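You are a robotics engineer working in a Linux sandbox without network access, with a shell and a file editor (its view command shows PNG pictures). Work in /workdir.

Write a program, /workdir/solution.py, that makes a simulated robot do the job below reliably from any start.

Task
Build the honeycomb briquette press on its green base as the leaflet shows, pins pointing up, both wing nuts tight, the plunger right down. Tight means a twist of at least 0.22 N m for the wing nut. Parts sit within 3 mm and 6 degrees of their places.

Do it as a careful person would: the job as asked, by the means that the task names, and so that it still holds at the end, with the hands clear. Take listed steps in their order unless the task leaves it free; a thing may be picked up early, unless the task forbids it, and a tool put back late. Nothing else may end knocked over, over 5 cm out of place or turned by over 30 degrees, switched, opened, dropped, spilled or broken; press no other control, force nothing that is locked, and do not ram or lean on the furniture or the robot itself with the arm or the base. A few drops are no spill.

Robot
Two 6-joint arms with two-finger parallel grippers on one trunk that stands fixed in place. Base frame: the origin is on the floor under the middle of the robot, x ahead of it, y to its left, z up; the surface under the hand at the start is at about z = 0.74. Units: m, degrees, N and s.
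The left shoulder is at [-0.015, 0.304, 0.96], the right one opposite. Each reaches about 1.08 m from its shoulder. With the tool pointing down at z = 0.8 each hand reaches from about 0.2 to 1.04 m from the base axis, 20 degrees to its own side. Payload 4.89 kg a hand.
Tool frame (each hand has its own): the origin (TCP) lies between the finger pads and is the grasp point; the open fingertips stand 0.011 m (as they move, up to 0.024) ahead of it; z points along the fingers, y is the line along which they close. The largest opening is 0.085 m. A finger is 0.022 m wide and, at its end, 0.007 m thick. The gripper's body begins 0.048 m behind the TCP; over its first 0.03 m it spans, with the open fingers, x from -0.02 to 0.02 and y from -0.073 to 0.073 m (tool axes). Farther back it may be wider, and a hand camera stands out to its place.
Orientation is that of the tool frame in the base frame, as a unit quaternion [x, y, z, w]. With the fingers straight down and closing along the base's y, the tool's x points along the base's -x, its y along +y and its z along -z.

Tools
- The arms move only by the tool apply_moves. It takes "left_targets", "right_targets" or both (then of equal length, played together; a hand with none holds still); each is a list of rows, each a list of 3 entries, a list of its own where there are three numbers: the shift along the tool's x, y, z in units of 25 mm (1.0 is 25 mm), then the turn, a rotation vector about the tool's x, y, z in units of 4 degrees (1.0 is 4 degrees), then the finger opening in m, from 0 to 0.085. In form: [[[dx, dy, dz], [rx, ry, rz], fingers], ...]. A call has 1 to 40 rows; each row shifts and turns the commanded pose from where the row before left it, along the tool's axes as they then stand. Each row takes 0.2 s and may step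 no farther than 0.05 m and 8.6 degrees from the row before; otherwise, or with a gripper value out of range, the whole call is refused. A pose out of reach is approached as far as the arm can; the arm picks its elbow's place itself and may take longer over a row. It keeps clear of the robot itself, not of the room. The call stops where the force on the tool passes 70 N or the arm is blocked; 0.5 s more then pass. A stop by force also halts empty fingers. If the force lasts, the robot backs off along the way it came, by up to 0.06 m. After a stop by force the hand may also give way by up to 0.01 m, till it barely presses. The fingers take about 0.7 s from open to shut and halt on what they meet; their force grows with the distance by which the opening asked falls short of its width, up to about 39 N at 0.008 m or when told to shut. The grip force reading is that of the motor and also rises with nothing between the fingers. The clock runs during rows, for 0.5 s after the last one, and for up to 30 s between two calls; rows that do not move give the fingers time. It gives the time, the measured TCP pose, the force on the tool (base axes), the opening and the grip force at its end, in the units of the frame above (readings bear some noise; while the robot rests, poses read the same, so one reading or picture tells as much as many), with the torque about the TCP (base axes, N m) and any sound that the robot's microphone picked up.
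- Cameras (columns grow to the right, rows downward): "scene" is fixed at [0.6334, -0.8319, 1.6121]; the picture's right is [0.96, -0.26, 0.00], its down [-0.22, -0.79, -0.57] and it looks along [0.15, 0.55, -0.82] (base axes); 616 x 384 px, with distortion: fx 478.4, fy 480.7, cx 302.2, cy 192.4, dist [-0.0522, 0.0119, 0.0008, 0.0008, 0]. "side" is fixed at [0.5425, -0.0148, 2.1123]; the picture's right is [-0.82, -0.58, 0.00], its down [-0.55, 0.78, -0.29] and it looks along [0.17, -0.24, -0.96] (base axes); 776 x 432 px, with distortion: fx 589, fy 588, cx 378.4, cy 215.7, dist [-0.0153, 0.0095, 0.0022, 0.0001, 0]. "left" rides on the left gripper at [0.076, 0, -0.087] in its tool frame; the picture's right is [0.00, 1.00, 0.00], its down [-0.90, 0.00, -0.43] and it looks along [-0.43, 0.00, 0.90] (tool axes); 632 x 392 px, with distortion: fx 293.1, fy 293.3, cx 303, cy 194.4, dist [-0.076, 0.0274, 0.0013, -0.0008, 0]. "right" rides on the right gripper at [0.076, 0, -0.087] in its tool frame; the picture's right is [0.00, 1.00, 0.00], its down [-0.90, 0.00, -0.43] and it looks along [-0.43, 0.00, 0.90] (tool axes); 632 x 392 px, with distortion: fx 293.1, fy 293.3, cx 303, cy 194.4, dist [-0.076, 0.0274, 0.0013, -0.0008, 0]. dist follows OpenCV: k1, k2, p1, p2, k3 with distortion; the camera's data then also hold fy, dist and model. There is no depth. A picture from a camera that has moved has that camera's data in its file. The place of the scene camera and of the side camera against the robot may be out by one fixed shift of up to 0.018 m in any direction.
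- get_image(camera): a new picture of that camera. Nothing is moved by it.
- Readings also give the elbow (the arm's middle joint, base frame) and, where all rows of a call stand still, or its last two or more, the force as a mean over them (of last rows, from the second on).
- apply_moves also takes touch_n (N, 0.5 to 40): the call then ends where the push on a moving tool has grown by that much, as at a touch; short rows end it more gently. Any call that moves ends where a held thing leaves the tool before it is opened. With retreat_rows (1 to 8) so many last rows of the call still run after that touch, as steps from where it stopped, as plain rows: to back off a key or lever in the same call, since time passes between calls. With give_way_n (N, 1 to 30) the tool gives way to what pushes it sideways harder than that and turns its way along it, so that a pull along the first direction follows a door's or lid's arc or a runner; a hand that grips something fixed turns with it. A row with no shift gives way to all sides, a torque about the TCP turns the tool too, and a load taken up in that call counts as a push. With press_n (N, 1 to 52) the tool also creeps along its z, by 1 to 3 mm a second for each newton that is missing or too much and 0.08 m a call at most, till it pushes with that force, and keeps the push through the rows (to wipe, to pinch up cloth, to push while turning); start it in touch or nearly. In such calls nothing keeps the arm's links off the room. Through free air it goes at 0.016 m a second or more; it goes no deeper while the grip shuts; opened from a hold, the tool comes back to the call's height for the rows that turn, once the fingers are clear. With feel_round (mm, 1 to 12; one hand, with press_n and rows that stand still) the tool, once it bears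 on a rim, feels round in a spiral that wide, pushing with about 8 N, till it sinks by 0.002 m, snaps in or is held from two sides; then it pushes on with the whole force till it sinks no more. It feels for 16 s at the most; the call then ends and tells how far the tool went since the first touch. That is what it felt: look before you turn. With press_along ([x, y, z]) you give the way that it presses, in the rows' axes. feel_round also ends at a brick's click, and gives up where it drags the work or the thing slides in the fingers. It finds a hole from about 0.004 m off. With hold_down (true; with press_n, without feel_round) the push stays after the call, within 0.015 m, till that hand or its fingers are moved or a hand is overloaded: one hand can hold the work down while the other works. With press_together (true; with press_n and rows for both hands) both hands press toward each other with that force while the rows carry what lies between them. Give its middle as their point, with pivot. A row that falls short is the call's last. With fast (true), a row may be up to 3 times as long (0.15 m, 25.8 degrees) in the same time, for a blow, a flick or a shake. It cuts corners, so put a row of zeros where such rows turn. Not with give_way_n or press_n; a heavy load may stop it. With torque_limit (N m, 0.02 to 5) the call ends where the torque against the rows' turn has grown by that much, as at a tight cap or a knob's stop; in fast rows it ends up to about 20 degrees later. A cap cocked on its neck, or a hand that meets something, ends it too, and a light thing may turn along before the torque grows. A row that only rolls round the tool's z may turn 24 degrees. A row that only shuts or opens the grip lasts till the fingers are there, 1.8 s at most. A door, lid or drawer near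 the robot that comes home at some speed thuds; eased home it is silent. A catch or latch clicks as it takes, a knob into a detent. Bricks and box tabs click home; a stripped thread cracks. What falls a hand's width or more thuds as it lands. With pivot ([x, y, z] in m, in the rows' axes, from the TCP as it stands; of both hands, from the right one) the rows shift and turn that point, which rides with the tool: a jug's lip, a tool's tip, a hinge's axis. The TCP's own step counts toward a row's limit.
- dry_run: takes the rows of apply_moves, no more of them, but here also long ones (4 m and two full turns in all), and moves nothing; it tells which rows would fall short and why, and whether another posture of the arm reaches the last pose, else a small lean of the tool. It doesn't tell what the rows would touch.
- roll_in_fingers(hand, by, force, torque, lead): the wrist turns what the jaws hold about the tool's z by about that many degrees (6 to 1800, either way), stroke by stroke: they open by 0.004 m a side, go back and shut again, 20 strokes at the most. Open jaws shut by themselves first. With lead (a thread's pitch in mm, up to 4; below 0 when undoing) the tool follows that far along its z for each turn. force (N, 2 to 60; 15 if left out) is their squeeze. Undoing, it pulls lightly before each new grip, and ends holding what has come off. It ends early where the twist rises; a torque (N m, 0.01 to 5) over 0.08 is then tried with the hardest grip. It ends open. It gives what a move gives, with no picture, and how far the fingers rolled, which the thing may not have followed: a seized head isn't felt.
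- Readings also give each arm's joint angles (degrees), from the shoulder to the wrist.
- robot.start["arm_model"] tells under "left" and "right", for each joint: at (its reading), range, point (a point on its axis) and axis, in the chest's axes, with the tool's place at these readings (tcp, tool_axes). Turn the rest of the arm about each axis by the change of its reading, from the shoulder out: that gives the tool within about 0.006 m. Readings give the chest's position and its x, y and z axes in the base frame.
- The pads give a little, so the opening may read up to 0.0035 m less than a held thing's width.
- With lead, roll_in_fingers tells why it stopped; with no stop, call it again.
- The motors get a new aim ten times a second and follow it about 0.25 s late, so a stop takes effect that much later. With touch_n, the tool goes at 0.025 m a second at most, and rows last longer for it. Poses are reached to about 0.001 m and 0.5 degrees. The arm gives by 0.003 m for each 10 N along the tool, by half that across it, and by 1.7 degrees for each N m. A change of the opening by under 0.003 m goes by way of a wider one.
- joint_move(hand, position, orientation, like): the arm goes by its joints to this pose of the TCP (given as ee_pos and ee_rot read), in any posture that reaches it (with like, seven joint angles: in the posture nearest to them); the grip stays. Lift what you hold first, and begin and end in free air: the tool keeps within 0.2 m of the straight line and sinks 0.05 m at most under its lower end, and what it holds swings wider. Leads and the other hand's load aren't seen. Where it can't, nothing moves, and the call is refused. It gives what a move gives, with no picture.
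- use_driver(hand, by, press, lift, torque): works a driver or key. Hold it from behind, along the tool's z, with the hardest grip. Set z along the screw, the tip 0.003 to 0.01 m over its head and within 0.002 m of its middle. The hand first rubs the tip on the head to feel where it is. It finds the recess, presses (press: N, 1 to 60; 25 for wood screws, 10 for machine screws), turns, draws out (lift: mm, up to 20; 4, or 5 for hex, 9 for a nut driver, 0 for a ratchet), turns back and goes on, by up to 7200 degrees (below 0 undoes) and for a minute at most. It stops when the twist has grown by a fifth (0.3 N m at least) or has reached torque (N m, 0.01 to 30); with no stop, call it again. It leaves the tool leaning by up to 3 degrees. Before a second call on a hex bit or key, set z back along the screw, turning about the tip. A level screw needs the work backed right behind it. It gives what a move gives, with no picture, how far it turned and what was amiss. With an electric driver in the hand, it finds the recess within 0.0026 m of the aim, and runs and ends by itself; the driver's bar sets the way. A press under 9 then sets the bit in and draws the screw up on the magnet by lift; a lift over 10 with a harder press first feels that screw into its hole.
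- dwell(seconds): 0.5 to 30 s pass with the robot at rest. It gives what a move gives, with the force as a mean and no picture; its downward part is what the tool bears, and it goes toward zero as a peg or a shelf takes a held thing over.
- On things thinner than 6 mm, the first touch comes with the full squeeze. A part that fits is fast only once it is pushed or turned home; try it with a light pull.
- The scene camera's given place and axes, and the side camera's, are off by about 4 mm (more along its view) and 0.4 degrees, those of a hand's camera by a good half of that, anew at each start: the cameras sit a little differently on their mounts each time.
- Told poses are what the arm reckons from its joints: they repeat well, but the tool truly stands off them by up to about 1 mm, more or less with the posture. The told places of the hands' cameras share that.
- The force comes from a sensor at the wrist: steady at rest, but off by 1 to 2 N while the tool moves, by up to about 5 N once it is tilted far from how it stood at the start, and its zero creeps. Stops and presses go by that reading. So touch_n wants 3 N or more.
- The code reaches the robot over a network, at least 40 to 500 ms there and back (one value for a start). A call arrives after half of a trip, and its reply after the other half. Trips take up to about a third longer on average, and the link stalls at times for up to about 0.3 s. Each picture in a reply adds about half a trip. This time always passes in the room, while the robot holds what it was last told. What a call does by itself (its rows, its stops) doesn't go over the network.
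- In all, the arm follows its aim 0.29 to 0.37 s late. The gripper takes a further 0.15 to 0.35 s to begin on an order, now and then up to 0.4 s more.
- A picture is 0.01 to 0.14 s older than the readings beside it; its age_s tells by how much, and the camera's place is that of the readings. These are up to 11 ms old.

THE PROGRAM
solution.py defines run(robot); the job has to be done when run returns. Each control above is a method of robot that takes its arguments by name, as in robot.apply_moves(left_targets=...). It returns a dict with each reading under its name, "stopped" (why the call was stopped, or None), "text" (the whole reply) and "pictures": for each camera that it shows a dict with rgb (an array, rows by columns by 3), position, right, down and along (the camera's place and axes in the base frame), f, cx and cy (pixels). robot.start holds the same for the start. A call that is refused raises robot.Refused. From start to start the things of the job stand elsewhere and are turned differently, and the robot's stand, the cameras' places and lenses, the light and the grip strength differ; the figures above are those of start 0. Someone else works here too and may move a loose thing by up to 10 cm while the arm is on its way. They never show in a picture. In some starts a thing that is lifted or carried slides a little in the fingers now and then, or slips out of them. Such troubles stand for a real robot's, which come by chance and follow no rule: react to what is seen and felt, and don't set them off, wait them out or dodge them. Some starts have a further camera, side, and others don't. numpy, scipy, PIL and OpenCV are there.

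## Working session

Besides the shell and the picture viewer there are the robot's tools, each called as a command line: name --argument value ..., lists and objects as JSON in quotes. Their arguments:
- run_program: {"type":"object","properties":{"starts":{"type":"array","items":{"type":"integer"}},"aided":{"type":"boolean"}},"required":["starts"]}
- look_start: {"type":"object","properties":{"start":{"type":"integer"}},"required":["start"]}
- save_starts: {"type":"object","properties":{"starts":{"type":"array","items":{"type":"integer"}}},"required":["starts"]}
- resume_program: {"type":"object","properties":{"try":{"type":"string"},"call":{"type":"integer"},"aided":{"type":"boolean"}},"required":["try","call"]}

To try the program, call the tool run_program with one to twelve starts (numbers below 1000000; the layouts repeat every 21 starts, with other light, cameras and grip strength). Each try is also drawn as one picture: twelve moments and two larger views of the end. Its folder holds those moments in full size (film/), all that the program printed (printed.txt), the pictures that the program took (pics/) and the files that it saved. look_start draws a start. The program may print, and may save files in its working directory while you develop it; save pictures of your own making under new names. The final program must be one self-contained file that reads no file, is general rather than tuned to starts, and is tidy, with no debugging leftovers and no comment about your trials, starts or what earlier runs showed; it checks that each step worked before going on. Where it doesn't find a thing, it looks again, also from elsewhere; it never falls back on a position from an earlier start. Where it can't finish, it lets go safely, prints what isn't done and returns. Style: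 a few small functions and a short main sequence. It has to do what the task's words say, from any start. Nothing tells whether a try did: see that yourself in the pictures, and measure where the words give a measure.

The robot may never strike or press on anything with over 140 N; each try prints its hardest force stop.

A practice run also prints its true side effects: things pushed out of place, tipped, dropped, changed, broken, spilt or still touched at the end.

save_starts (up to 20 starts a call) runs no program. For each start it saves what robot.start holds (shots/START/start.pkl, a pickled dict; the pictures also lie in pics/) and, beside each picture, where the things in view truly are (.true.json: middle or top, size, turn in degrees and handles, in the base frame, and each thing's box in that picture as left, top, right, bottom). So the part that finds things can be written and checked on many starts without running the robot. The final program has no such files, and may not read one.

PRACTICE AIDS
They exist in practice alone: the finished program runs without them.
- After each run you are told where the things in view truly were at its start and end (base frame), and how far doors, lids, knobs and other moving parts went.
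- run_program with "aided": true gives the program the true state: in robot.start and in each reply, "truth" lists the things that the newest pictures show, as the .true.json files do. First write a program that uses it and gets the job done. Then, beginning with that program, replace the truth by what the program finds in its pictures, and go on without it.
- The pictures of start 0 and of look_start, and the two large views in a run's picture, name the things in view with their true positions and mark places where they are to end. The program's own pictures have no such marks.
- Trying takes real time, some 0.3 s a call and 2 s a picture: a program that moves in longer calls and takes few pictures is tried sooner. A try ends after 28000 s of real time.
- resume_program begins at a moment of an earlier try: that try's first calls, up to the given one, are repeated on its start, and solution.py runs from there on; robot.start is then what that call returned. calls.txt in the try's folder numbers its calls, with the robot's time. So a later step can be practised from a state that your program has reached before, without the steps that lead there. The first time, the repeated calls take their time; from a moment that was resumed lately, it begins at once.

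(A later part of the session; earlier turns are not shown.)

run_program --starts '[0,1,5,7,13,17]'

```text
start 0: the program ran to its end; ended at 931 s after 395 calls; force stops 0; side effects: none; picture: runs/014_start0/film.png
truly, at the start (base frame, m): lifting plate middle [0.904, -0.194, 0.757], turned -49.0 degrees; core pin middle [0.737, -0.202, 0.789], turned -121.0 degrees; core pin middle [0.72, -0.23, 0.789], turned -121.0 degrees; core pin middle [0.704, -0.258, 0.789], turned -121.0 degrees; core pin middle [0.688, -0.285, 0.789], turned -121.0 degrees; core pin middle [0.672, -0.313, 0.789], turned -121.0 degrees; core pin middle [0.655, -0.34, 0.789], turned -121.0 degrees; core pin middle [0.639, -0.368, 0.789], turned -121.0 degrees; red press barrel middle [0.568, -0.453, 0.775], turned -41.0 degrees; yellow filling collar middle [1.022, -0.346, 0.757], turned -137.0 degrees; black plunger middle [0.756, -0.549, 0.811], turned -155.0 degrees; wing nut middle [0.887, -0.553, 0.752], turned -119.0 degrees; wing nut middle [0.832, -0.473, 0.752], turned -66.0 degrees; red geared roller middle [0.409, -0.523, 0.769], turned -45.0 degrees; white geared roller middle [0.472, -0.57, 0.769], turned 135.0 degrees; roller cradle middle [0.441, -0.546, 0.746], turned -135.0 degrees
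truly, at the end (base frame, m): lifting plate middle [0.813, -0.375, 0.765], turned -135.0 degrees; core pin middle [0.84, -0.381, 0.791], turned -106.0 degrees; core pin middle [0.821, -0.401, 0.791], turned 135.0 degrees; core pin middle [0.795, -0.396, 0.791], turned -106.0 degrees; core pin middle [0.785, -0.369, 0.791], turned -166.0 degrees; core pin middle [0.804, -0.348, 0.791], turned 136.0 degrees; core pin middle [0.832, -0.354, 0.791], turned -109.0 degrees; core pin middle [0.813, -0.374, 0.791], turned -105.0 degrees; red press barrel middle [0.813, -0.375, 0.803], turned 45.0 degrees; yellow filling collar middle [0.812, -0.375, 0.845], turned 177.0 degrees; black plunger middle [0.813, -0.375, 0.839], turned -131.0 degrees; wing nut middle [0.751, -0.437, 0.785], turned 6.0 degrees; wing nut middle [0.876, -0.312, 0.785], turned 13.0 degrees; pin block middle [0.688, -0.285, 0.752], turned -121.0 degrees; plate rest middle [0.904, -0.194, 0.747], turned -139.0 degrees; press leaflet middle [1.063, -0.581, 0.873], turned -133.0 degrees
wing nut: the hand did not get to its goal

start 1: the program ran to its end; ended at 520 s after 253 calls; force stops 0; side effects: none; picture: runs/014_start1/film.png
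truly, at the start (base frame, m): lifting plate middle [0.929, -0.121, 0.757], turned -45.0 degrees; core pin middle [0.8, -0.166, 0.789], turned -141.0 degrees; core pin middle [0.776, -0.186, 0.789], turned -141.0 degrees; core pin middle [0.751, -0.206, 0.789], turned -141.0 degrees; core pin middle [0.726, -0.226, 0.789], turned -141.0 degrees; core pin middle [0.701, -0.246, 0.789], turned -141.0 degrees; core pin middle [0.676, -0.266, 0.789], turned -141.0 degrees; core pin middle [0.651, -0.286, 0.789], turned -141.0 degrees; red press barrel middle [0.625, -0.407, 0.775], turned -42.0 degrees; yellow filling collar middle [1.072, -0.266, 0.757], turned 135.0 degrees; black plunger middle [0.801, -0.549, 0.811], turned 152.0 degrees; wing nut middle [0.891, -0.409, 0.752], turned -60.0 degrees; wing nut middle [0.949, -0.333, 0.752], turned -143.0 degrees; white geared roller middle [0.507, -0.535, 0.769], turned 135.0 degrees; yellow guard plate middle [0.58, -0.573, 0.781], turned -135.0 degrees; red geared roller middle [0.445, -0.488, 0.769], turned -45.0 degrees
truly, at the end (base frame, m): lifting plate middle [0.849, -0.339, 0.765], turned -135.0 degrees; core pin middle [0.848, -0.267, 0.769], turned -155.0 degrees; core pin middle [0.856, -0.366, 0.791], turned 134.0 degrees; core pin middle [0.829, -0.358, 0.791], turned -106.0 degrees; core pin middle [0.822, -0.332, 0.791], turned -165.0 degrees; core pin middle [0.841, -0.312, 0.791], turned 135.0 degrees; core pin middle [0.868, -0.319, 0.791], turned -106.0 degrees; core pin middle [0.849, -0.339, 0.791], turned -62.0 degrees; red press barrel middle [0.625, -0.407, 0.775], turned -42.0 degrees; yellow filling collar middle [1.072, -0.266, 0.757], turned 135.0 degrees; black plunger middle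 [0.801, -0.549, 0.811], turned 152.0 degrees; wing nut middle [0.912, -0.446, 0.752], turned -59.0 degrees; wing nut middle [0.96, -0.396, 0.752], turned 154.0 degrees; pin block middle [0.726, -0.226, 0.752], turned -141.0 degrees; plate rest middle [0.929, -0.121, 0.747], turned -135.0 degrees
pin: it did not come up
pin: the hand did not get to its goal
pin: the hand did not get to its goal
pin: the hand did not get to its goal
pin: the hand did not get to its goal
Traceback (most recent call last):
  File "solution.py", line 875, in run
    try: _run(_Spy(robot))
         ~~~~^^^^^^^^^^^^^
  File "solution.py", line 830, in run
    install(bench, pin, BY_SHANK, [base @ pose(*hole[:2], -0.014, yaw)])
    ~~~~~~~^^^^^^^^^^^^^^^^^^^^^^^^^^^^^^^^^^^^^^^^^^^^^^^^^^^^^^^^^^^^^
  File "solution.py", line 732, in install
    raise Trouble(f"the {thing.part.name} could not be set in place")
<run_path>.Trouble: the pin could not be set in place

start 5: the program ran to its end; ended at 488 s after 222 calls; force stops 0; side effects: none; picture: runs/014_start5/film.png
truly, at the start (base frame, m): lifting plate middle [0.935, -0.146, 0.757], turned -46.0 degrees; core pin middle [0.768, -0.128, 0.789], turned -134.0 degrees; core pin middle [0.746, -0.151, 0.789], turned -134.0 degrees; core pin middle [0.724, -0.174, 0.789], turned -134.0 degrees; core pin middle [0.701, -0.197, 0.789], turned -134.0 degrees; core pin middle [0.679, -0.219, 0.789], turned -134.0 degrees; core pin middle [0.656, -0.242, 0.789], turned -134.0 degrees; core pin middle [0.634, -0.265, 0.789], turned -134.0 degrees; red press barrel middle [0.659, -0.425, 0.775], turned -48.0 degrees; yellow filling collar middle [1.07, -0.286, 0.757], turned -135.0 degrees; black plunger middle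 [0.831, -0.53, 0.811], turned -55.0 degrees; wing nut middle [0.931, -0.501, 0.752], turned 41.0 degrees; wing nut middle [0.922, -0.363, 0.752], turned 11.0 degrees; red geared roller middle [0.445, -0.488, 0.769], turned -45.0 degrees; white geared roller middle [0.507, -0.535, 0.769], turned 135.0 degrees; roller cradle middle [0.476, -0.511, 0.746], turned -135.0 degrees
truly, at the end (base frame, m): lifting plate middle [0.848, -0.34, 0.765], turned -135.0 degrees; core pin middle [0.769, -0.128, 0.789], turned -152.0 degrees; core pin middle [0.856, -0.366, 0.791], turned 134.0 degrees; core pin middle [0.829, -0.359, 0.791], turned -106.0 degrees; core pin middle [0.821, -0.332, 0.791], turned -180.0 degrees; core pin middle [0.841, -0.312, 0.791], turned 135.0 degrees; core pin middle [0.869, -0.319, 0.791], turned -106.0 degrees; core pin middle [0.849, -0.339, 0.791], turned -119.0 degrees; red press barrel middle [0.659, -0.425, 0.775], turned -48.0 degrees; yellow filling collar middle [1.07, -0.286, 0.757], turned -135.0 degrees; black plunger middle [0.831, -0.53, 0.811], turned -55.0 degrees; wing nut middle [0.931, -0.501, 0.752], turned 41.0 degrees; wing nut middle [0.931, -0.433, 0.752], turned -48.0 degrees; plate rest middle [0.935, -0.146, 0.747], turned -136.0 degrees; press leaflet middle [1.025, -0.611, 0.873], turned -134.0 degrees; pin block middle [0.701, -0.197, 0.752], turned -134.0 degrees
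pin: it did not come up
pin: the hand did not get to its goal
pin: the hand did not get to its goal
pin: the hand did not get to its goal
Traceback (most recent call last):
  File "solution.py", line 875, in run
    try: _run(_Spy(robot))
         ~~~~^^^^^^^^^^^^^
  File "solution.py", line 830, in run
    install(bench, pin, BY_SHANK, [base @ pose(*hole[:2], -0.014, yaw)])
    ~~~~~~~^^^^^^^^^^^^^^^^^^^^^^^^^^^^^^^^^^^^^^^^^^^^^^^^^^^^^^^^^^^^^
  File "solution.py", line 732, in install
    raise Trouble(f"the {thing.part.name} could not be set in place")
<run_path>.Trouble: the pin could not be set in place

start 7: the program ran to its end; ended at 936 s after 381 calls; force stops 0; side effects: none; picture: runs/014_start7/film.png
truly, at the start (base frame, m): lifting plate middle [0.874, -0.16, 0.757], turned -40.0 degrees; core pin middle [0.743, -0.183, 0.789], turned -120.0 degrees; core pin middle [0.727, -0.211, 0.789], turned -120.0 degrees; core pin middle [0.711, -0.239, 0.789], turned -120.0 degrees; core pin middle [0.695, -0.266, 0.789], turned -120.0 degrees; core pin middle [0.679, -0.294, 0.789], turned -120.0 degrees; core pin middle [0.663, -0.322, 0.789], turned -120.0 degrees; core pin middle [0.647, -0.35, 0.789], turned -120.0 degrees; red press barrel middle [0.596, -0.445, 0.775], turned -41.0 degrees; yellow filling collar middle [1.013, -0.315, 0.757], turned 134.0 degrees; black plunger middle [0.751, -0.589, 0.811], turned 162.0 degrees; wing nut middle [0.87, -0.419, 0.752], turned -121.0 degrees; wing nut middle [0.84, -0.529, 0.752], turned 52.0 degrees; red geared roller middle [0.409, -0.523, 0.769], turned -45.0 degrees; white geared roller middle [0.472, -0.57, 0.769], turned 135.0 degrees; yellow guard plate middle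 [0.545, -0.608, 0.781], turned -135.0 degrees
truly, at the end (base frame, m): lifting plate middle [0.813, -0.374, 0.765], turned -135.0 degrees; core pin middle [0.84, -0.38, 0.791], turned -103.0 degrees; core pin middle [0.821, -0.401, 0.791], turned 134.0 degrees; core pin middle [0.793, -0.394, 0.791], turned -117.0 degrees; core pin middle [0.786, -0.367, 0.791], turned -158.0 degrees; core pin middle [0.805, -0.347, 0.791], turned 138.0 degrees; core pin middle [0.831, -0.353, 0.791], turned -95.0 degrees; core pin middle [0.813, -0.374, 0.791], turned -105.0 degrees; red press barrel middle [0.812, -0.374, 0.803], turned 45.0 degrees; yellow filling collar middle [0.813, -0.375, 0.845], turned 88.0 degrees; black plunger middle [0.813, -0.374, 0.839], turned -133.0 degrees; wing nut middle [0.876, -0.312, 0.785], turned -164.0 degrees; wing nut middle [0.751, -0.437, 0.785], turned -171.0 degrees; pin block middle [0.695, -0.266, 0.752], turned -120.0 degrees; plate rest middle [0.874, -0.16, 0.747], turned -130.0 degrees; press leaflet middle [1.019, -0.635, 0.873], turned -135.0 degrees

start 13: the program ran to its end; ended at 161 s after 66 calls; force stops 0; side effects: none; picture: runs/014_start13/film.png
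truly, at the start (base frame, m): lifting plate middle [0.867, -0.166, 0.757], turned -43.0 degrees; core pin middle [0.785, -0.233, 0.789], turned -155.0 degrees; core pin middle [0.756, -0.247, 0.789], turned -155.0 degrees; core pin middle [0.727, -0.261, 0.789], turned -155.0 degrees; core pin middle [0.698, -0.274, 0.789], turned -155.0 degrees; core pin middle [0.669, -0.288, 0.789], turned -155.0 degrees; core pin middle [0.64, -0.302, 0.789], turned -155.0 degrees; core pin middle [0.612, -0.315, 0.789], turned -155.0 degrees; red press barrel middle [0.588, -0.46, 0.775], turned -52.0 degrees; yellow filling collar middle [1.008, -0.302, 0.757], turned 122.0 degrees; black plunger middle [0.776, -0.625, 0.811], turned -97.0 degrees; wing nut middle [0.969, -0.488, 0.752], turned -90.0 degrees; wing nut middle [0.94, -0.408, 0.752], turned 156.0 degrees; white geared roller middle [0.472, -0.57, 0.769], turned 135.0 degrees; red geared roller middle [0.409, -0.523, 0.769], turned -45.0 degrees; yellow guard plate middle [0.545, -0.608, 0.781], turned -135.0 degrees
truly, at the end (base frame, m): lifting plate middle [0.867, -0.166, 0.757], turned -43.0 degrees; core pin middle [0.785, -0.233, 0.789], turned -155.0 degrees; core pin middle [0.756, -0.247, 0.789], turned -155.0 degrees; core pin middle [0.727, -0.261, 0.789], turned -155.0 degrees; core pin middle [0.698, -0.274, 0.789], turned -155.0 degrees; core pin middle [0.669, -0.288, 0.789], turned -155.0 degrees; core pin middle [0.64, -0.302, 0.789], turned -155.0 degrees; core pin middle [0.612, -0.315, 0.789], turned -155.0 degrees; red press barrel middle [0.588, -0.46, 0.775], turned -52.0 degrees; yellow filling collar middle [1.008, -0.302, 0.757], turned 122.0 degrees; black plunger middle [0.776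, -0.625, 0.811], turned -97.0 degrees; wing nut middle [0.969, -0.488, 0.752], turned -90.0 degrees; wing nut middle [0.94, -0.408, 0.752], turned 156.0 degrees; pin block middle [0.698, -0.274, 0.752], turned -155.0 degrees; plate rest middle [0.867, -0.166, 0.747], turned -133.0 degrees; press leaflet middle [1.046, -0.607, 0.873], turned -135.0 degrees
Traceback (most recent call last):
  File "solution.py", line 875, in run
    try: _run(_Spy(robot))
         ~~~~^^^^^^^^^^^^^
  File "solution.py", line 827, in run
    clear_nut(bench, nut)
    ~~~~~~~~~^^^^^^^^^^^^
  File "solution.py", line 797, in clear_nut
    bench.locate(nut)
    ~~~~~~~~~~~~^^^^^
  File "solution.py", line 576, in locate
    raise Trouble("it was not found")
<run_path>.Trouble: it was not found

start 17: the program ran to its end; ended at 937 s after 397 calls; force stops 0; side effects: none; picture: runs/014_start17/film.png
truly, at the start (base frame, m): lifting plate middle [0.88, -0.163, 0.757], turned -39.0 degrees; core pin middle [0.79, -0.233, 0.789], turned -160.0 degrees; core pin middle [0.76, -0.244, 0.789], turned -160.0 degrees; core pin middle [0.73, -0.256, 0.789], turned -160.0 degrees; core pin middle [0.7, -0.267, 0.789], turned -160.0 degrees; core pin middle [0.67, -0.278, 0.789], turned -160.0 degrees; core pin middle [0.64, -0.289, 0.789], turned -160.0 degrees; core pin middle [0.61, -0.3, 0.789], turned -160.0 degrees; red press barrel middle [0.586, -0.451, 0.775], turned -34.0 degrees; yellow filling collar middle [1.007, -0.341, 0.757], turned -169.0 degrees; black plunger middle [0.757, -0.589, 0.811], turned -175.0 degrees; wing nut middle [0.87, -0.455, 0.752], turned 42.0 degrees; wing nut middle [0.82, -0.495, 0.752], turned 178.0 degrees; yellow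 guard plate middle [0.545, -0.608, 0.781], turned -135.0 degrees; yellow guard plate middle [0.58, -0.643, 0.781], turned -135.0 degrees; white geared roller middle [0.472, -0.57, 0.769], turned 135.0 degrees
truly, at the end (base frame, m): lifting plate middle [0.814, -0.374, 0.765], turned -135.0 degrees; core pin middle [0.841, -0.382, 0.791], turned -106.0 degrees; core pin middle [0.821, -0.402, 0.791], turned 133.0 degrees; core pin middle [0.794, -0.394, 0.791], turned -119.0 degrees; core pin middle [0.787, -0.367, 0.791], turned -179.0 degrees; core pin middle [0.806, -0.347, 0.791], turned 136.0 degrees; core pin middle [0.834, -0.355, 0.791], turned -105.0 degrees; core pin middle [0.814, -0.374, 0.791], turned -89.0 degrees; red press barrel middle [0.812, -0.375, 0.803], turned 45.0 degrees; yellow filling collar middle [0.812, -0.375, 0.845], turned 76.0 degrees; black plunger middle [0.813, -0.374, 0.839], turned -134.0 degrees; wing nut middle [0.751, -0.437, 0.785], turned 9.0 degrees; wing nut middle [0.876, -0.312, 0.785], turned -165.0 degrees; pin block middle [0.7, -0.267, 0.752], turned -160.0 degrees; plate rest middle [0.88, -0.163, 0.747], turned -129.0 degrees; press leaflet middle [1.069, -0.595, 0.873], turned -135.0 degrees
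pin: the hand did not get to its goal
collar: it is no longer there
```

```bash
cd /workdir; grep -v "^  #" runs/014_start0/log.txt | cut -c1-170
```

```text
base [ 0.8128 -0.3746  0.7625  0.      0.     45.1645] [-0.0008  0.0003  0.0001  0.0838  0.1573  0.0942]
rack 0.37703726
spot lifting plate 0.7887665678940872 [  0.9026  -0.1942   0.7545   0.       0.     -49.2514]
spot barrel 0.7102966557958781 [  0.5676  -0.4539   0.7405   0.       0.     -40.5946]
spot collar 0.8509030729771629 [ 1.0214 -0.3464  0.7405  0.      0.      0.1472]
spot plunger 0.8238044301586931 [ 0.7555 -0.5496  0.7405  0.      0.     24.6784]
spot wing nut 0.6875798244584944 [  0.8316  -0.4726   0.7405   0.       0.     -66.4591]
spot wing nut 0.6560582919818334 [ 0.887  -0.5527  0.7405  0.      0.     61.3835]
easiest wing nut [  0.8316  -0.4726   0.7405   0.       0.     -66.4591] room 0.0220 spare 0.138 roll -51
before [  0.8316  -0.4726   0.7405   0.       0.     -66.4591]
relook wing nut [0.596] [0.3 -0.4 0.0 | 0.0 0.0 -0.5]
easiest wing nut [  0.9162  -0.4447   0.7405   0.       0.     -34.1394] room 0.0370 spare 0.048 roll -22
in hand wing nut [0.5605] [0.0 -1.2 0.0 | -0.0 0.1 -0.0] w 0.0046 F [-0.6  0.2  0.1] [-0.03 -0.1   0.01]
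lowered [-0.1 0.1 -0.2 | -0.0 -0.1 -0.1] dz 0.2 [-0.6  0.3  1.2]
placed wing nut [0.5734] [0.4 -0.2 -0.9 | -0.5 -0.9 0.6]
easiest lifting plate [  0.9026  -0.1942   0.7545   0.       0.     130.7486] room 0.0569 spare 0.075 roll 122
before [  0.9026  -0.1942   0.7545   0.       0.     130.7486]
relook lifting plate [0.9104] [-0.3 -0.6 0.0 | 0.0 0.0 -0.1]
easiest lifting plate [ 0.8128 -0.3746  0.7625  0.      0.     45.1645] room 0.0194 spare 0.116 roll 49
in hand lifting plate [0.8944] [1.9 -0.0 0.0 | -0.1 -2.8 -0.1] w 0.0319 F [-0.5 -0.2 -1.8] [ 0.1  -0.17  0.01]
lowered [0.4 -0.1 -6.8 | 0.2 0.3 0.1] dz 6.8 [-0.1 -0.1 -1. ]
felt [-0.1 0.1 0.6 | 0.4 0.4 -1.1] dz -0.6 [11.3  0.7  5.4]
lowered [-0.0 0.1 0.6 | 0.3 0.2 -1.1] dz -0.6 [ 0.8 -0.1 -1.6]
placed lifting plate [0.875] [-0.2 -0.3 -0.4 | 0.2 -0.5 0.4]
easiest pin [ 0.6386 -0.3682  0.7465  0.      0.     60.3943] room 0.0136 spare 0.334 roll 65
before [ 0.6386 -0.3682  0.7465  0.      0.     60.3943]
relook pin [0.4585] [1.6 0.2 0.0 | 0.0 0.0 -0.5]
easiest pin [ 0.8128 -0.3746  0.7485  0.      0.     75.1645] room 0.0411 spare 0.162 roll 82
in hand pin [0.3992] [1.2 0.2 0.3 | 0.3 0.1 -0.0] w 0.0122 F [-0.5  0.  -0.4] [ 0.   -0.08  0.01]
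lowered [-0.1 -0.5 0.5 | -0.0 0.1 0.0] dz -0.5 [-0.6  0.   0.3]
placed pin [0.3426] [-0.6 -0.7 0.3 | -0.5 0.1 -0.1]
easiest pin [ 0.655  -0.3408  0.7465  0.      0.     61.0072] room 0.0136 spare 0.315 roll 63
before [ 0.655  -0.3408  0.7465  0.      0.     61.0072]
relook pin [0.4495] [1.3 0.4 0.0 | 0.0 0.0 -0.0]
easiest pin [ 0.8325 -0.3547  0.7485  0.      0.     75.1645] room 0.0064 spare 0.140 roll 80
in hand pin [0.4101] [-0.1 -0.1 -0.0 | 0.1 1.0 -0.0] w 0.0122 F [-0.2  0.2 -0.7] [-0.04 -0.06  0.01]
lowered [-0.3 -0.2 -0.0 | 0.0 0.2 0.0] dz 0.0 [ 0.2 -0.5  1.2]
placed pin [0.4172] [0.2 -0.8 0.0 | -0.4 -0.0 -0.1]
easiest pin [ 0.6713 -0.3132  0.7465  0.      0.     60.6013] room 0.0136 spare 0.294 roll 61
before [ 0.6713 -0.3132  0.7465  0.      0.     60.6013]
relook pin [0.4344] [1.6 0.0 0.0 | 0.0 0.0 -0.3]
easiest pin [  0.8054  -0.3475   0.7485   0.       0.     -44.8355] room 0.0073 spare 0.166 roll -40
in hand pin [0.4052] [0.6 -0.4 0.1 | 0.4 0.6 0.0] w 0.0122 F [-0.6  0.  -0.6] [-0.01 -0.08  0.  ]
lowered [-0.4 0.2 -0.1 | 0.2 0.1 -0.1] dz 0.1 [-0.8  0.3  0.8]
placed pin [0.2608] [0.3 0.4 1.0 | -0.1 0.4 -0.1]
easiest pin [ 0.6875 -0.2856  0.7465  0.      0.     60.5585] room 0.0135 spare 0.274 roll 58
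before [ 0.6875 -0.2856  0.7465  0.      0.     60.5585]
relook pin [0.4085] [1.3 0.3 0.0 | 0.0 0.0 -0.4]
easiest pin [ 0.7857 -0.3674  0.7485  0.      0.     15.1645] room 0.0052 spare 0.187 roll 21
in hand pin [0.2031] [-0.1 0.0 -0.1 | 0.1 0.8 0.0] w 0.0122 F [ 0.   0.  -0.5] [-0.02 -0.03  0.01]
lowered [-0.2 -0.2 -0.4 | -0.0 -0.0 0.1] dz 0.4 [-0.3 -0.5  0.9]
placed pin [0.1726] [-0.0 -1.6 -0.0 | -0.7 -0.1 0.0]
easiest pin [ 0.7036 -0.2581  0.7465  0.      0.     60.3718] room 0.0135 spare 0.252 roll 56
before [ 0.7036 -0.2581  0.7465  0.      0.     60.3718]
relook pin [0.4062] [1.5 -0.2 0.0 | 0.0 0.0 -0.4]
easiest pin [ 0.793  -0.3944  0.7485  0.      0.     75.1645] room 0.0056 spare 0.183 roll 83
in hand pin [0.3062] [0.9 0.8 0.2 | -0.0 -0.2 -0.0] w 0.0122 F [-0.4 -0.1 -0.6] [ 0.02 -0.08  0.  ]
lowered [-0.0 -0.4 0.2 | 0.0 0.1 -0.0] dz -0.2 [ 0.3 -0.3  0.5]
placed pin [0.2373] [0.1 -0.6 0.8 | -0.1 0.3 -0.0]
easiest pin [ 0.7199 -0.2307  0.7465  0.      0.     60.9629] room 0.0136 spare 0.229 roll 55
before [ 0.7199 -0.2307  0.7465  0.      0.     60.9629]
relook pin [0.4104] [1.6 0.5 0.0 | 0.0 0.0 -0.7]
easiest pin [  0.8201  -0.4016   0.7485   0.       0.     -44.8355] room 0.0074 spare 0.157 roll -36
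in hand pin [0.4114] [0.7 -0.6 0.1 | 0.5 0.4 0.0] w 0.0122 F [-0.3  0.2 -0.8] [-0.05 -0.07  0.01]
lowered [0.2 0.2 0.1 | 0.2 -0.1 0.1] dz -0.1 [-0.5 -0.4  1. ]
placed pin [0.4309] [-0.2 0.5 -0.4 | 0.2 -0.0 0.0]
easiest pin [ 0.736  -0.2031  0.7465  0.      0.     60.8563] room 0.0659 spare 0.206 roll 53
before [ 0.736  -0.2031  0.7465  0.      0.     60.8563]
relook pin [0.3704] [1.4 -0.1 0.0 | 0.0 0.0 -0.4]
easiest pin [ 0.8398 -0.3817  0.7485  0.      0.     75.1645] room 0.0007 spare 0.134 roll 82
in hand pin [0.4374] [0.9 0.2 0.2 | 0.1 0.1 0.0] w 0.0122 F [ 0.3 -0.2 -0.9] [ 0.    0.02 -0.01]
lowered [0.1 -0.5 0.3 | -0.0 -0.1 0.1] dz -0.3 [ 0.3 -0.5  0.9]
placed pin [0.3755] [0.4 0.0 1.2 | 0.3 0.5 0.1]
easiest barrel [  0.5676  -0.4539   0.7405   0.       0.     -40.5946] room 0.0585 spare 0.379 roll -31
before [  0.5676  -0.4539   0.7405   0.       0.     -40.5946]
relook barrel [0.8178] [0.2 0.7 0.0 | 0.0 0.0 -0.1]
easiest barrel [ 0.8128 -0.3746  0.7685  0.      0.     45.1645] room 0.0004 spare 0.191 roll 49
in hand barrel [0.7917] [-0.4 0.2 0.2 | -0.6 -0.1 0.2] w 0.0042 F [-0.5  0.2 -5.9] [0.18 0.07 0.01]
lowered [-0.7 -1.0 -3.5 | 0.1 -0.3 -0.1] dz 3.5 [-0.6  0.1 -4.4]
felt [1.0 -0.4 0.5 | -0.1 -2.6 -0.4] dz -0.5 [ 2.   1.4 -5.4]
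lowered [0.8 -0.0 0.2 | -0.2 -2.5 -0.3] dz -0.2 [ 0.1 -0.1 -4.3]
placed barrel [0.7805] [-0.1 -0.0 -0.8 | 0.1 0.2 0.1]
plunger gap -0.0038026205035621534
easiest plunger [   0.7555   -0.5496    0.7405   -0.       -0.     -155.3216] room 0.0673 spare 0.200 roll -45
before [   0.7555   -0.5496    0.7405   -0.       -0.     -155.3216]
relook plunger [0.6629] [0.1 -0.5 0.0 | 0.0 0.0 0.6]
easiest plunger [   0.5676   -0.4539    0.7405   -0.       -0.     -162.0711] room 0.1097 spare 0.394 roll -58
in hand plunger [0.6861] [-0.1 -0.7 0.0 | -0.3 -0.2 -0.2] w 0.0217 F [ 0.   0.1 -3.3] [-0.04 -0.02  0.01]
lowered [-0.1 -0.2 0.2 | 0.0 0.0 -0.3] dz -0.2 [-0.4  0.  -1.9]
placed plunger [0.683] [0.2 -0.0 -0.0 | 0.6 0.0 0.1]
easiest wing nut [  0.9162  -0.4447   0.7405   0.       0.     -34.1394] room 0.0271 spare 0.064 roll -22
before [  0.9162  -0.4447   0.7405   0.       0.     -34.1394]
relook wing nut [0.6228] [-0.4 -0.2 0.0 | 0.0 0.0 1.4]
easiest wing nut [ 0.8748 -0.3122  0.7735  0.      0.     47.5386] room 0.0165 spare 0.096 roll 50
in hand wing nut [0.4592] [-0.4 0.1 0.0 | 0.0 0.1 0.0] w 0.0046 F [-0.7 -0.1 -0.6] [-0.03 -0.11  0.01]
lowered [-0.0 -0.5 -7.8 | 0.1 0.1 0.2] dz 7.8 [ 0.4  0.1 -0.7]
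tight 12 dz 0.3
placed wing nut [0.5712] [1.3 -0.1 -1.7 | 0.3 -1.7 1.0]
easiest wing nut [   0.887    -0.5527    0.7405   -0.       -0.     -118.6165] room 0.0544 spare 0.083 roll -100
before [   0.887    -0.5527    0.7405   -0.       -0.     -118.6165]
relook wing nut [0.5592] [0.8 0.0 0.0 | 0.0 0.0 -0.7]
easiest wing nut [ 0.7507 -0.437   0.7735  0.      0.     38.592 ] room 0.0161 spare 0.226 roll 50
TROUBLE wing nut the hand did not get to its goal
LOST wing nut [   0.8025   -0.4813    0.9329  -31.9798 -176.787    -0.    ]
spot wing nut 0.6819964535651025 [  0.8285  -0.5033   0.7405   0.       0.     -51.6399]
easiest wing nut [  0.8285  -0.5033   0.7405   0.       0.     -51.6399] room 0.0271 spare 0.148 roll -35
before [  0.8285  -0.5033   0.7405   0.       0.     -51.6399]
relook wing nut [0.6019] [0.1 -0.2 0.0 | 0.0 0.0 0.7]
easiest wing nut [ 0.7507 -0.437   0.7735  0.      0.     38.592 ] room 0.0164 spare 0.227 roll 50
in hand wing nut [0.492] [-0.1 0.3 0.0 | 0.0 0.2 0.0] w 0.0046 F [-0.6  0.1 -0.4] [-0.04 -0.09  0.  ]
lowered [-0.3 0.0 -7.7 | 0.2 -0.0 -0.1] dz 7.7 [ 0.   0.1 -0.2]
tight 12 dz -0.3
placed wing nut [0.5467] [0.3 0.1 -1.1 | 0.3 1.2 1.1]
easiest collar [ 1.0214 -0.3464  0.7405  0.      0.     45.1472] room 0.0190 spare 0.062 roll 48
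before [ 1.0214 -0.3464  0.7405  0.      0.     45.1472]
relook collar [0.7343] [1.6 -0.5 0.0 | 0.0 0.0 0.0]
easiest collar [ 0.8128 -0.3746  0.8265  0.      0.      0.1645] room 0.0066 spare 0.132 roll 2
in hand collar [0.748] [-1.3 -0.8 0.5 | -0.6 0.2 -0.4] w 0.0061 F [-1.1 -0.9  1.4] [ 0.24 -0.17  0.11]
lowered [-0.3 -0.1 -1.5 | 0.2 0.1 0.3] dz 1.4 [-1.  -1.2  2.5]
placed collar [0.8654] [0.3 -0.9 -0.1 | 0.1 0.1 0.0]
easiest plunger [   0.5676   -0.4539    0.7405   -0.       -0.     -162.0711] room 0.1039 spare 0.393 roll -58
before [   0.5676   -0.4539    0.7405   -0.       -0.     -162.0711]
relook plunger [0.6367] [0.5 -0.1 0.0 | 0.0 0.0 0.1]
easiest plunger [   0.8128   -0.3746    0.7685   -0.       -0.     -134.8355] room 0.0259 spare 0.149 roll -38
in hand plunger [0.6225] [0.4 -0.5 0.3 | -0.2 -0.2 -0.1] w 0.0217 F [-0.3  0.3 -4.2] [-0.09 -0.06 -0.02]
lowered [0.6 -0.5 -72.3 | 0.1 -0.2 0.0] dz 72.3 [-0.3  0.1 -2.4]
felt [-0.0 -1.7 -68.9 | 0.7 1.8 -3.7] dz 68.9 [1.1 2.8 4.4]
lowered [-0.1 -1.4 -68.8 | 0.9 1.5 -3.8] dz 68.8 [ 0.5  1.2 -2.8]
felt [-1.0 -1.2 -68.2 | 1.4 1.7 -6.4] dz 68.2 [0.  2.5 4.1]
lowered [-3.6 -1.7 -0.0 | 0.9 1.4 -4.8] dz 0.0 [ 0.6  1.9 -2.3]
placed plunger [0.3662] [-0.0 2.2 -0.6 | -0.4 0.2 3.7]
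```

View /workdir/runs/014_start7/film.png

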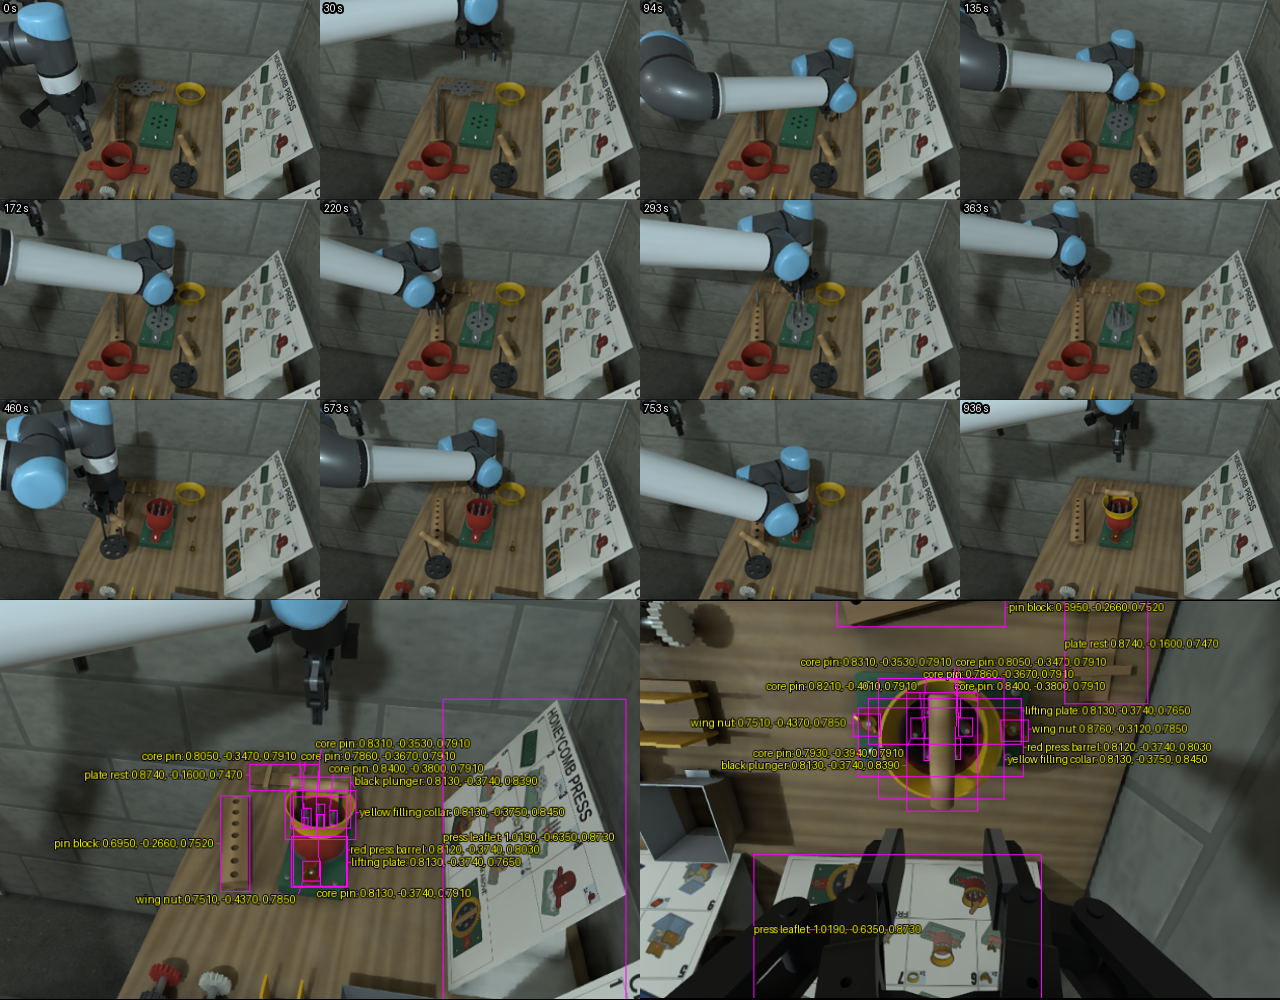

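```bash
cd /workdir; for s in 1 5 17; do echo "=== $s"; grep -n -B9 -A7 -m1 TROUBLE runs/014_start$s/log.txt | cut -c1-330; done; echo; grep -v "^  #" runs/014_start13/log.txt | cut -c1-170 | head -20
```

```text
=== 1
108-  #76 apply 2  t178.3 [0.6502, -0.2849, 0.8638] F [0.4, 0.4, 0.5] T [-0.06, 0.04, 0.0] w 0.0264 0.0 q6 -38.6 
109-  #77 apply 2  t179.5 [0.65, -0.2848, 0.86] F [-0.1, -0.1, 0.8] T [0.02, -0.02, -0.01] w 0.0264 0.1 q6 -38.6 
110-  #78 picture
111-before [ 0.6505 -0.2851  0.7453  0.      0.     38.6277]
112-relook pin [0.3804] [-0.7 -0.9 0.0 | 0.0 0.0 -0.0]
113-  #79 apply 9 {'touch_n': 8} t182.4 [0.6503, -0.2857, 0.8302] F [0.5, 0.0, 0.7] T [0.02, 0.06, 0.01] w 0.0264 0.0 q6 -38.7 
114-  #80 apply 2  t184.1 [0.6502, -0.2857, 0.8302] F [0.3, 0.0, 0.1] T [0.03, 0.06, 0.0] w 0.012 23.6 q6 -38.7 
115-easiest pin [ 0.8485 -0.3396  0.7473  0.      0.     74.7535] room 0.0409 spare 0.124 roll 79
116-  #81 apply 5  t186.2 [0.6501, -0.2866, 0.86] F [0.7, 0.2, 0.3] T [-0.02, 0.11, -0.01] w 0.0 17.6 q6 -38.8 stopped in row 5 (right hand): the held thing left the tool; the commanded pose is now the measured one
117:TROUBLE pin it did not come up
118-LOST pin [   0.6501   -0.2866    0.86     59.5592 -169.8607   -0.1799]
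119-  #82 apply 2  t187.8 [0.6501, -0.2866, 0.8599] F [0.5, -0.1, 0.4] T [0.02, 0.06, 0.0] w 0.016 0.1 q6 -38.8 
120-  #83 apply 6  t189.8 [0.6494, -0.2864, 0.9101] F [0.4, 0.2, -0.2] T [-0.04, 0.03, -0.05] w 0.016 0.0 q6 -38.8 
121-  #84 apply 17  t194.2 [0.8765, -0.3676, 1.0113] F [0.1, 0.3, 0.7] T [-0.05, -0.01, -0.01] w 0.0848 0.1 q6 39.0 
122-  #85 picture
123-  #86 apply 15  t198.2 [0.8202, -0.3676, 1.011] F [0.6, -0.3, 0.2] T [0.05, 0.09, -0.02] w 0.0848 0.2 q6 128.8 
124-  #87 picture
=== 5
248-  #174 apply 2  t397.1 [0.7689, -0.1277, 0.867] F [0.3, 0.0, 0.4] T [-0.01, 0.05, 0.02] w 0.0256 0.1 q6 -34.5 
249-  #175 apply 2  t398.2 [0.7688, -0.1276, 0.8627] F [0.0, -0.2, 0.2] T [0.01, 0.0, 0.03] w 0.0256 0.0 q6 -34.5 
250-  #176 picture
251-before [ 0.7689 -0.128   0.7479  0.      0.     47.09  ]
252-relook pin [0.3321] [-1.3 0.0 0.0 | 0.0 0.0 -0.0]
253-  #177 apply 9 {'touch_n': 8} t400.9 [0.7683, -0.1289, 0.832] F [-0.1, -0.1, 0.5] T [0.0, -0.02, 0.0] w 0.0256 0.0 q6 -34.5 
254-  #178 apply 2  t402.6 [0.7682, -0.1289, 0.8321] F [0.0, 0.0, 0.4] T [0.02, 0.0, 0.01] w 0.012 33.2 q6 -34.6 
255-easiest pin [ 0.876  -0.3467  0.7499  0.      0.     74.9007] room 0.0007 spare 0.097 roll 80
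256-  #179 apply 5  t404.8 [0.7683, -0.1291, 0.8626] F [0.3, 0.0, -0.4] T [-0.02, 0.04, -0.01] w 0.0 26.2 q6 -34.6 stopped in row 5 (right hand): the held thing left the tool; the commanded pose is now the measured one
257:TROUBLE pin it did not come up
258-LOST pin [   0.7683   -0.1291    0.8626   71.6197 -165.0131    0.1799]
259-  #180 apply 2  t406.4 [0.7683, -0.1291, 0.8626] F [0.2, 0.1, -0.4] T [-0.02, 0.03, 0.01] w 0.0161 0.0 q6 -34.6 
260-  #181 apply 7  t408.5 [0.7682, -0.1291, 0.9123] F [0.2, 0.1, -0.3] T [-0.03, 0.03, 0.01] w 0.0161 0.1 q6 -34.6 
261-  #182 apply 18  t412.8 [0.8769, -0.3673, 1.0142] F [-0.3, 0.2, -0.1] T [-0.06, -0.08, 0.0] w 0.0848 0.0 q6 39.2 
262-  #183 picture
263-  #184 apply 15  t416.7 [0.8207, -0.3671, 1.0143] F [0.9, 0.3, 0.3] T [-0.07, 0.12, -0.02] w 0.0848 0.1 q6 128.9 
264-  #185 picture
=== 17
127-  #90 apply 2  t213.8 [0.6701, -0.2772, 0.8604] F [0.0, 0.1, 0.6] T [0.0, -0.01, 0.01] w 0.0256 0.1 q6 -20.4 
128-  #91 picture
129-before [ 0.6698 -0.277   0.7455  0.      0.     21.2003]
130-relook pin [0.3922] [0.8 -0.5 0.0 | 0.0 0.0 0.0]
131-  #92 apply 9 {'touch_n': 8} t216.8 [0.6719, -0.2775, 0.83] F [-0.2, -0.3, 0.3] T [0.04, -0.04, 0.02] w 0.0256 0.0 q6 -20.4 
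132-  #93 apply 2  t218.7 [0.6719, -0.2775, 0.8301] F [-0.2, -0.2, 0.4] T [0.05, -0.04, 0.02] w 0.012 42.8 q6 -20.4 
133-easiest pin [  0.8058  -0.347    0.7475   0.       0.     -44.987 ] room 0.0062 spare 0.167 roll -40
134-  #94 apply 5  t220.6 [0.6717, -0.2776, 0.8603] F [-0.3, 0.0, -0.4] T [-0.01, -0.04, 0.0] w 0.0021 1.4 q6 -20.4 
135-  #95 apply 16  t221.7 [0.6719, -0.278, 0.8613] F [0.4, -0.3, 0.8] T [0.02, 0.04, 0.01] w 0.0 34.7 q6 -20.4 stopped in row 2 (right hand): the held thing left the tool; the commanded pose is now the measured one
136:TROUBLE pin the hand did not get to its goal
137-LOST pin [  0.6719  -0.278    0.8613 -33.0965 176.8145   0.1799]
138-  #96 apply 2  t223.4 [0.6715, -0.2773, 0.8612] F [0.0, -0.4, 0.1] T [0.06, 0.0, 0.01] w 0.016 0.0 q6 -20.4 
139-  #97 apply 7  t225.7 [0.6714, -0.2775, 0.9114] F [0.1, 0.1, -0.6] T [-0.02, 0.0, 0.01] w 0.016 0.1 q6 -20.4 
140-  #98 apply 15  t229.6 [0.8412, -0.402, 1.0102] F [-0.4, 0.1, -0.1] T [-0.03, -0.05, 0.01] w 0.0853 0.0 q6 36.7 
141-  #99 picture
142-  #100 apply 15  t233.8 [0.7844, -0.4017, 1.012] F [0.0, -0.2, 0.0] T [0.04, 0.0, 0.01] w 0.0853 0.0 q6 126.1 
143-  #101 picture

base [ 0.822  -0.375   0.7623  0.      0.     44.6999] [-0.0014 -0.0049  0.0001 -0.4851 -0.1982  0.0064]
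rack 0.26538745
spot lifting plate 0.4329318009004076 [  0.8775  -0.1578   0.7403   0.       0.     -43.4672]
spot barrel 0.5091026409142675 [  0.5869  -0.4508   0.7403   0.       0.     -52.0512]
spot collar 0.6006773032852916 [ 0.998  -0.3042  0.7403  0.      0.      0.112 ]
spot plunger 0.5223437251969931 [ 0.7672 -0.6266  0.7403  0.      0.     82.0544]
spot wing nut 0.37589615740641313 [ 0.991  -0.2532  0.7403  0.      0.     51.1787]
spot wing nut 0.37589615740641313 [ 0.991  -0.2532  0.7403  0.      0.     51.1787]
spot wing nut 0.33650237587716203 [ 0.9907 -0.2489  0.7403  0.      0.     41.1663]
spot wing nut 0.3740850170911989 [ 0.9898 -0.2582  0.7403  0.      0.     70.7077]
spot wing nut 0.34734993642785655 [ 1.0191 -0.3543  0.7403  0.      0.     19.5411]
Traceback (most recent call last):
  File "solution.py", line 875, in run
    try: _run(_Spy(robot))
         ~~~~^^^^^^^^^^^^^
  File "solution.py", line 827, in run
    clear_nut(bench, nut)
    ~~~~~~~~~^^^^^^^^^^^^
  File "solution.py", line 797, in clear_nut
    bench.locate(nut)
```

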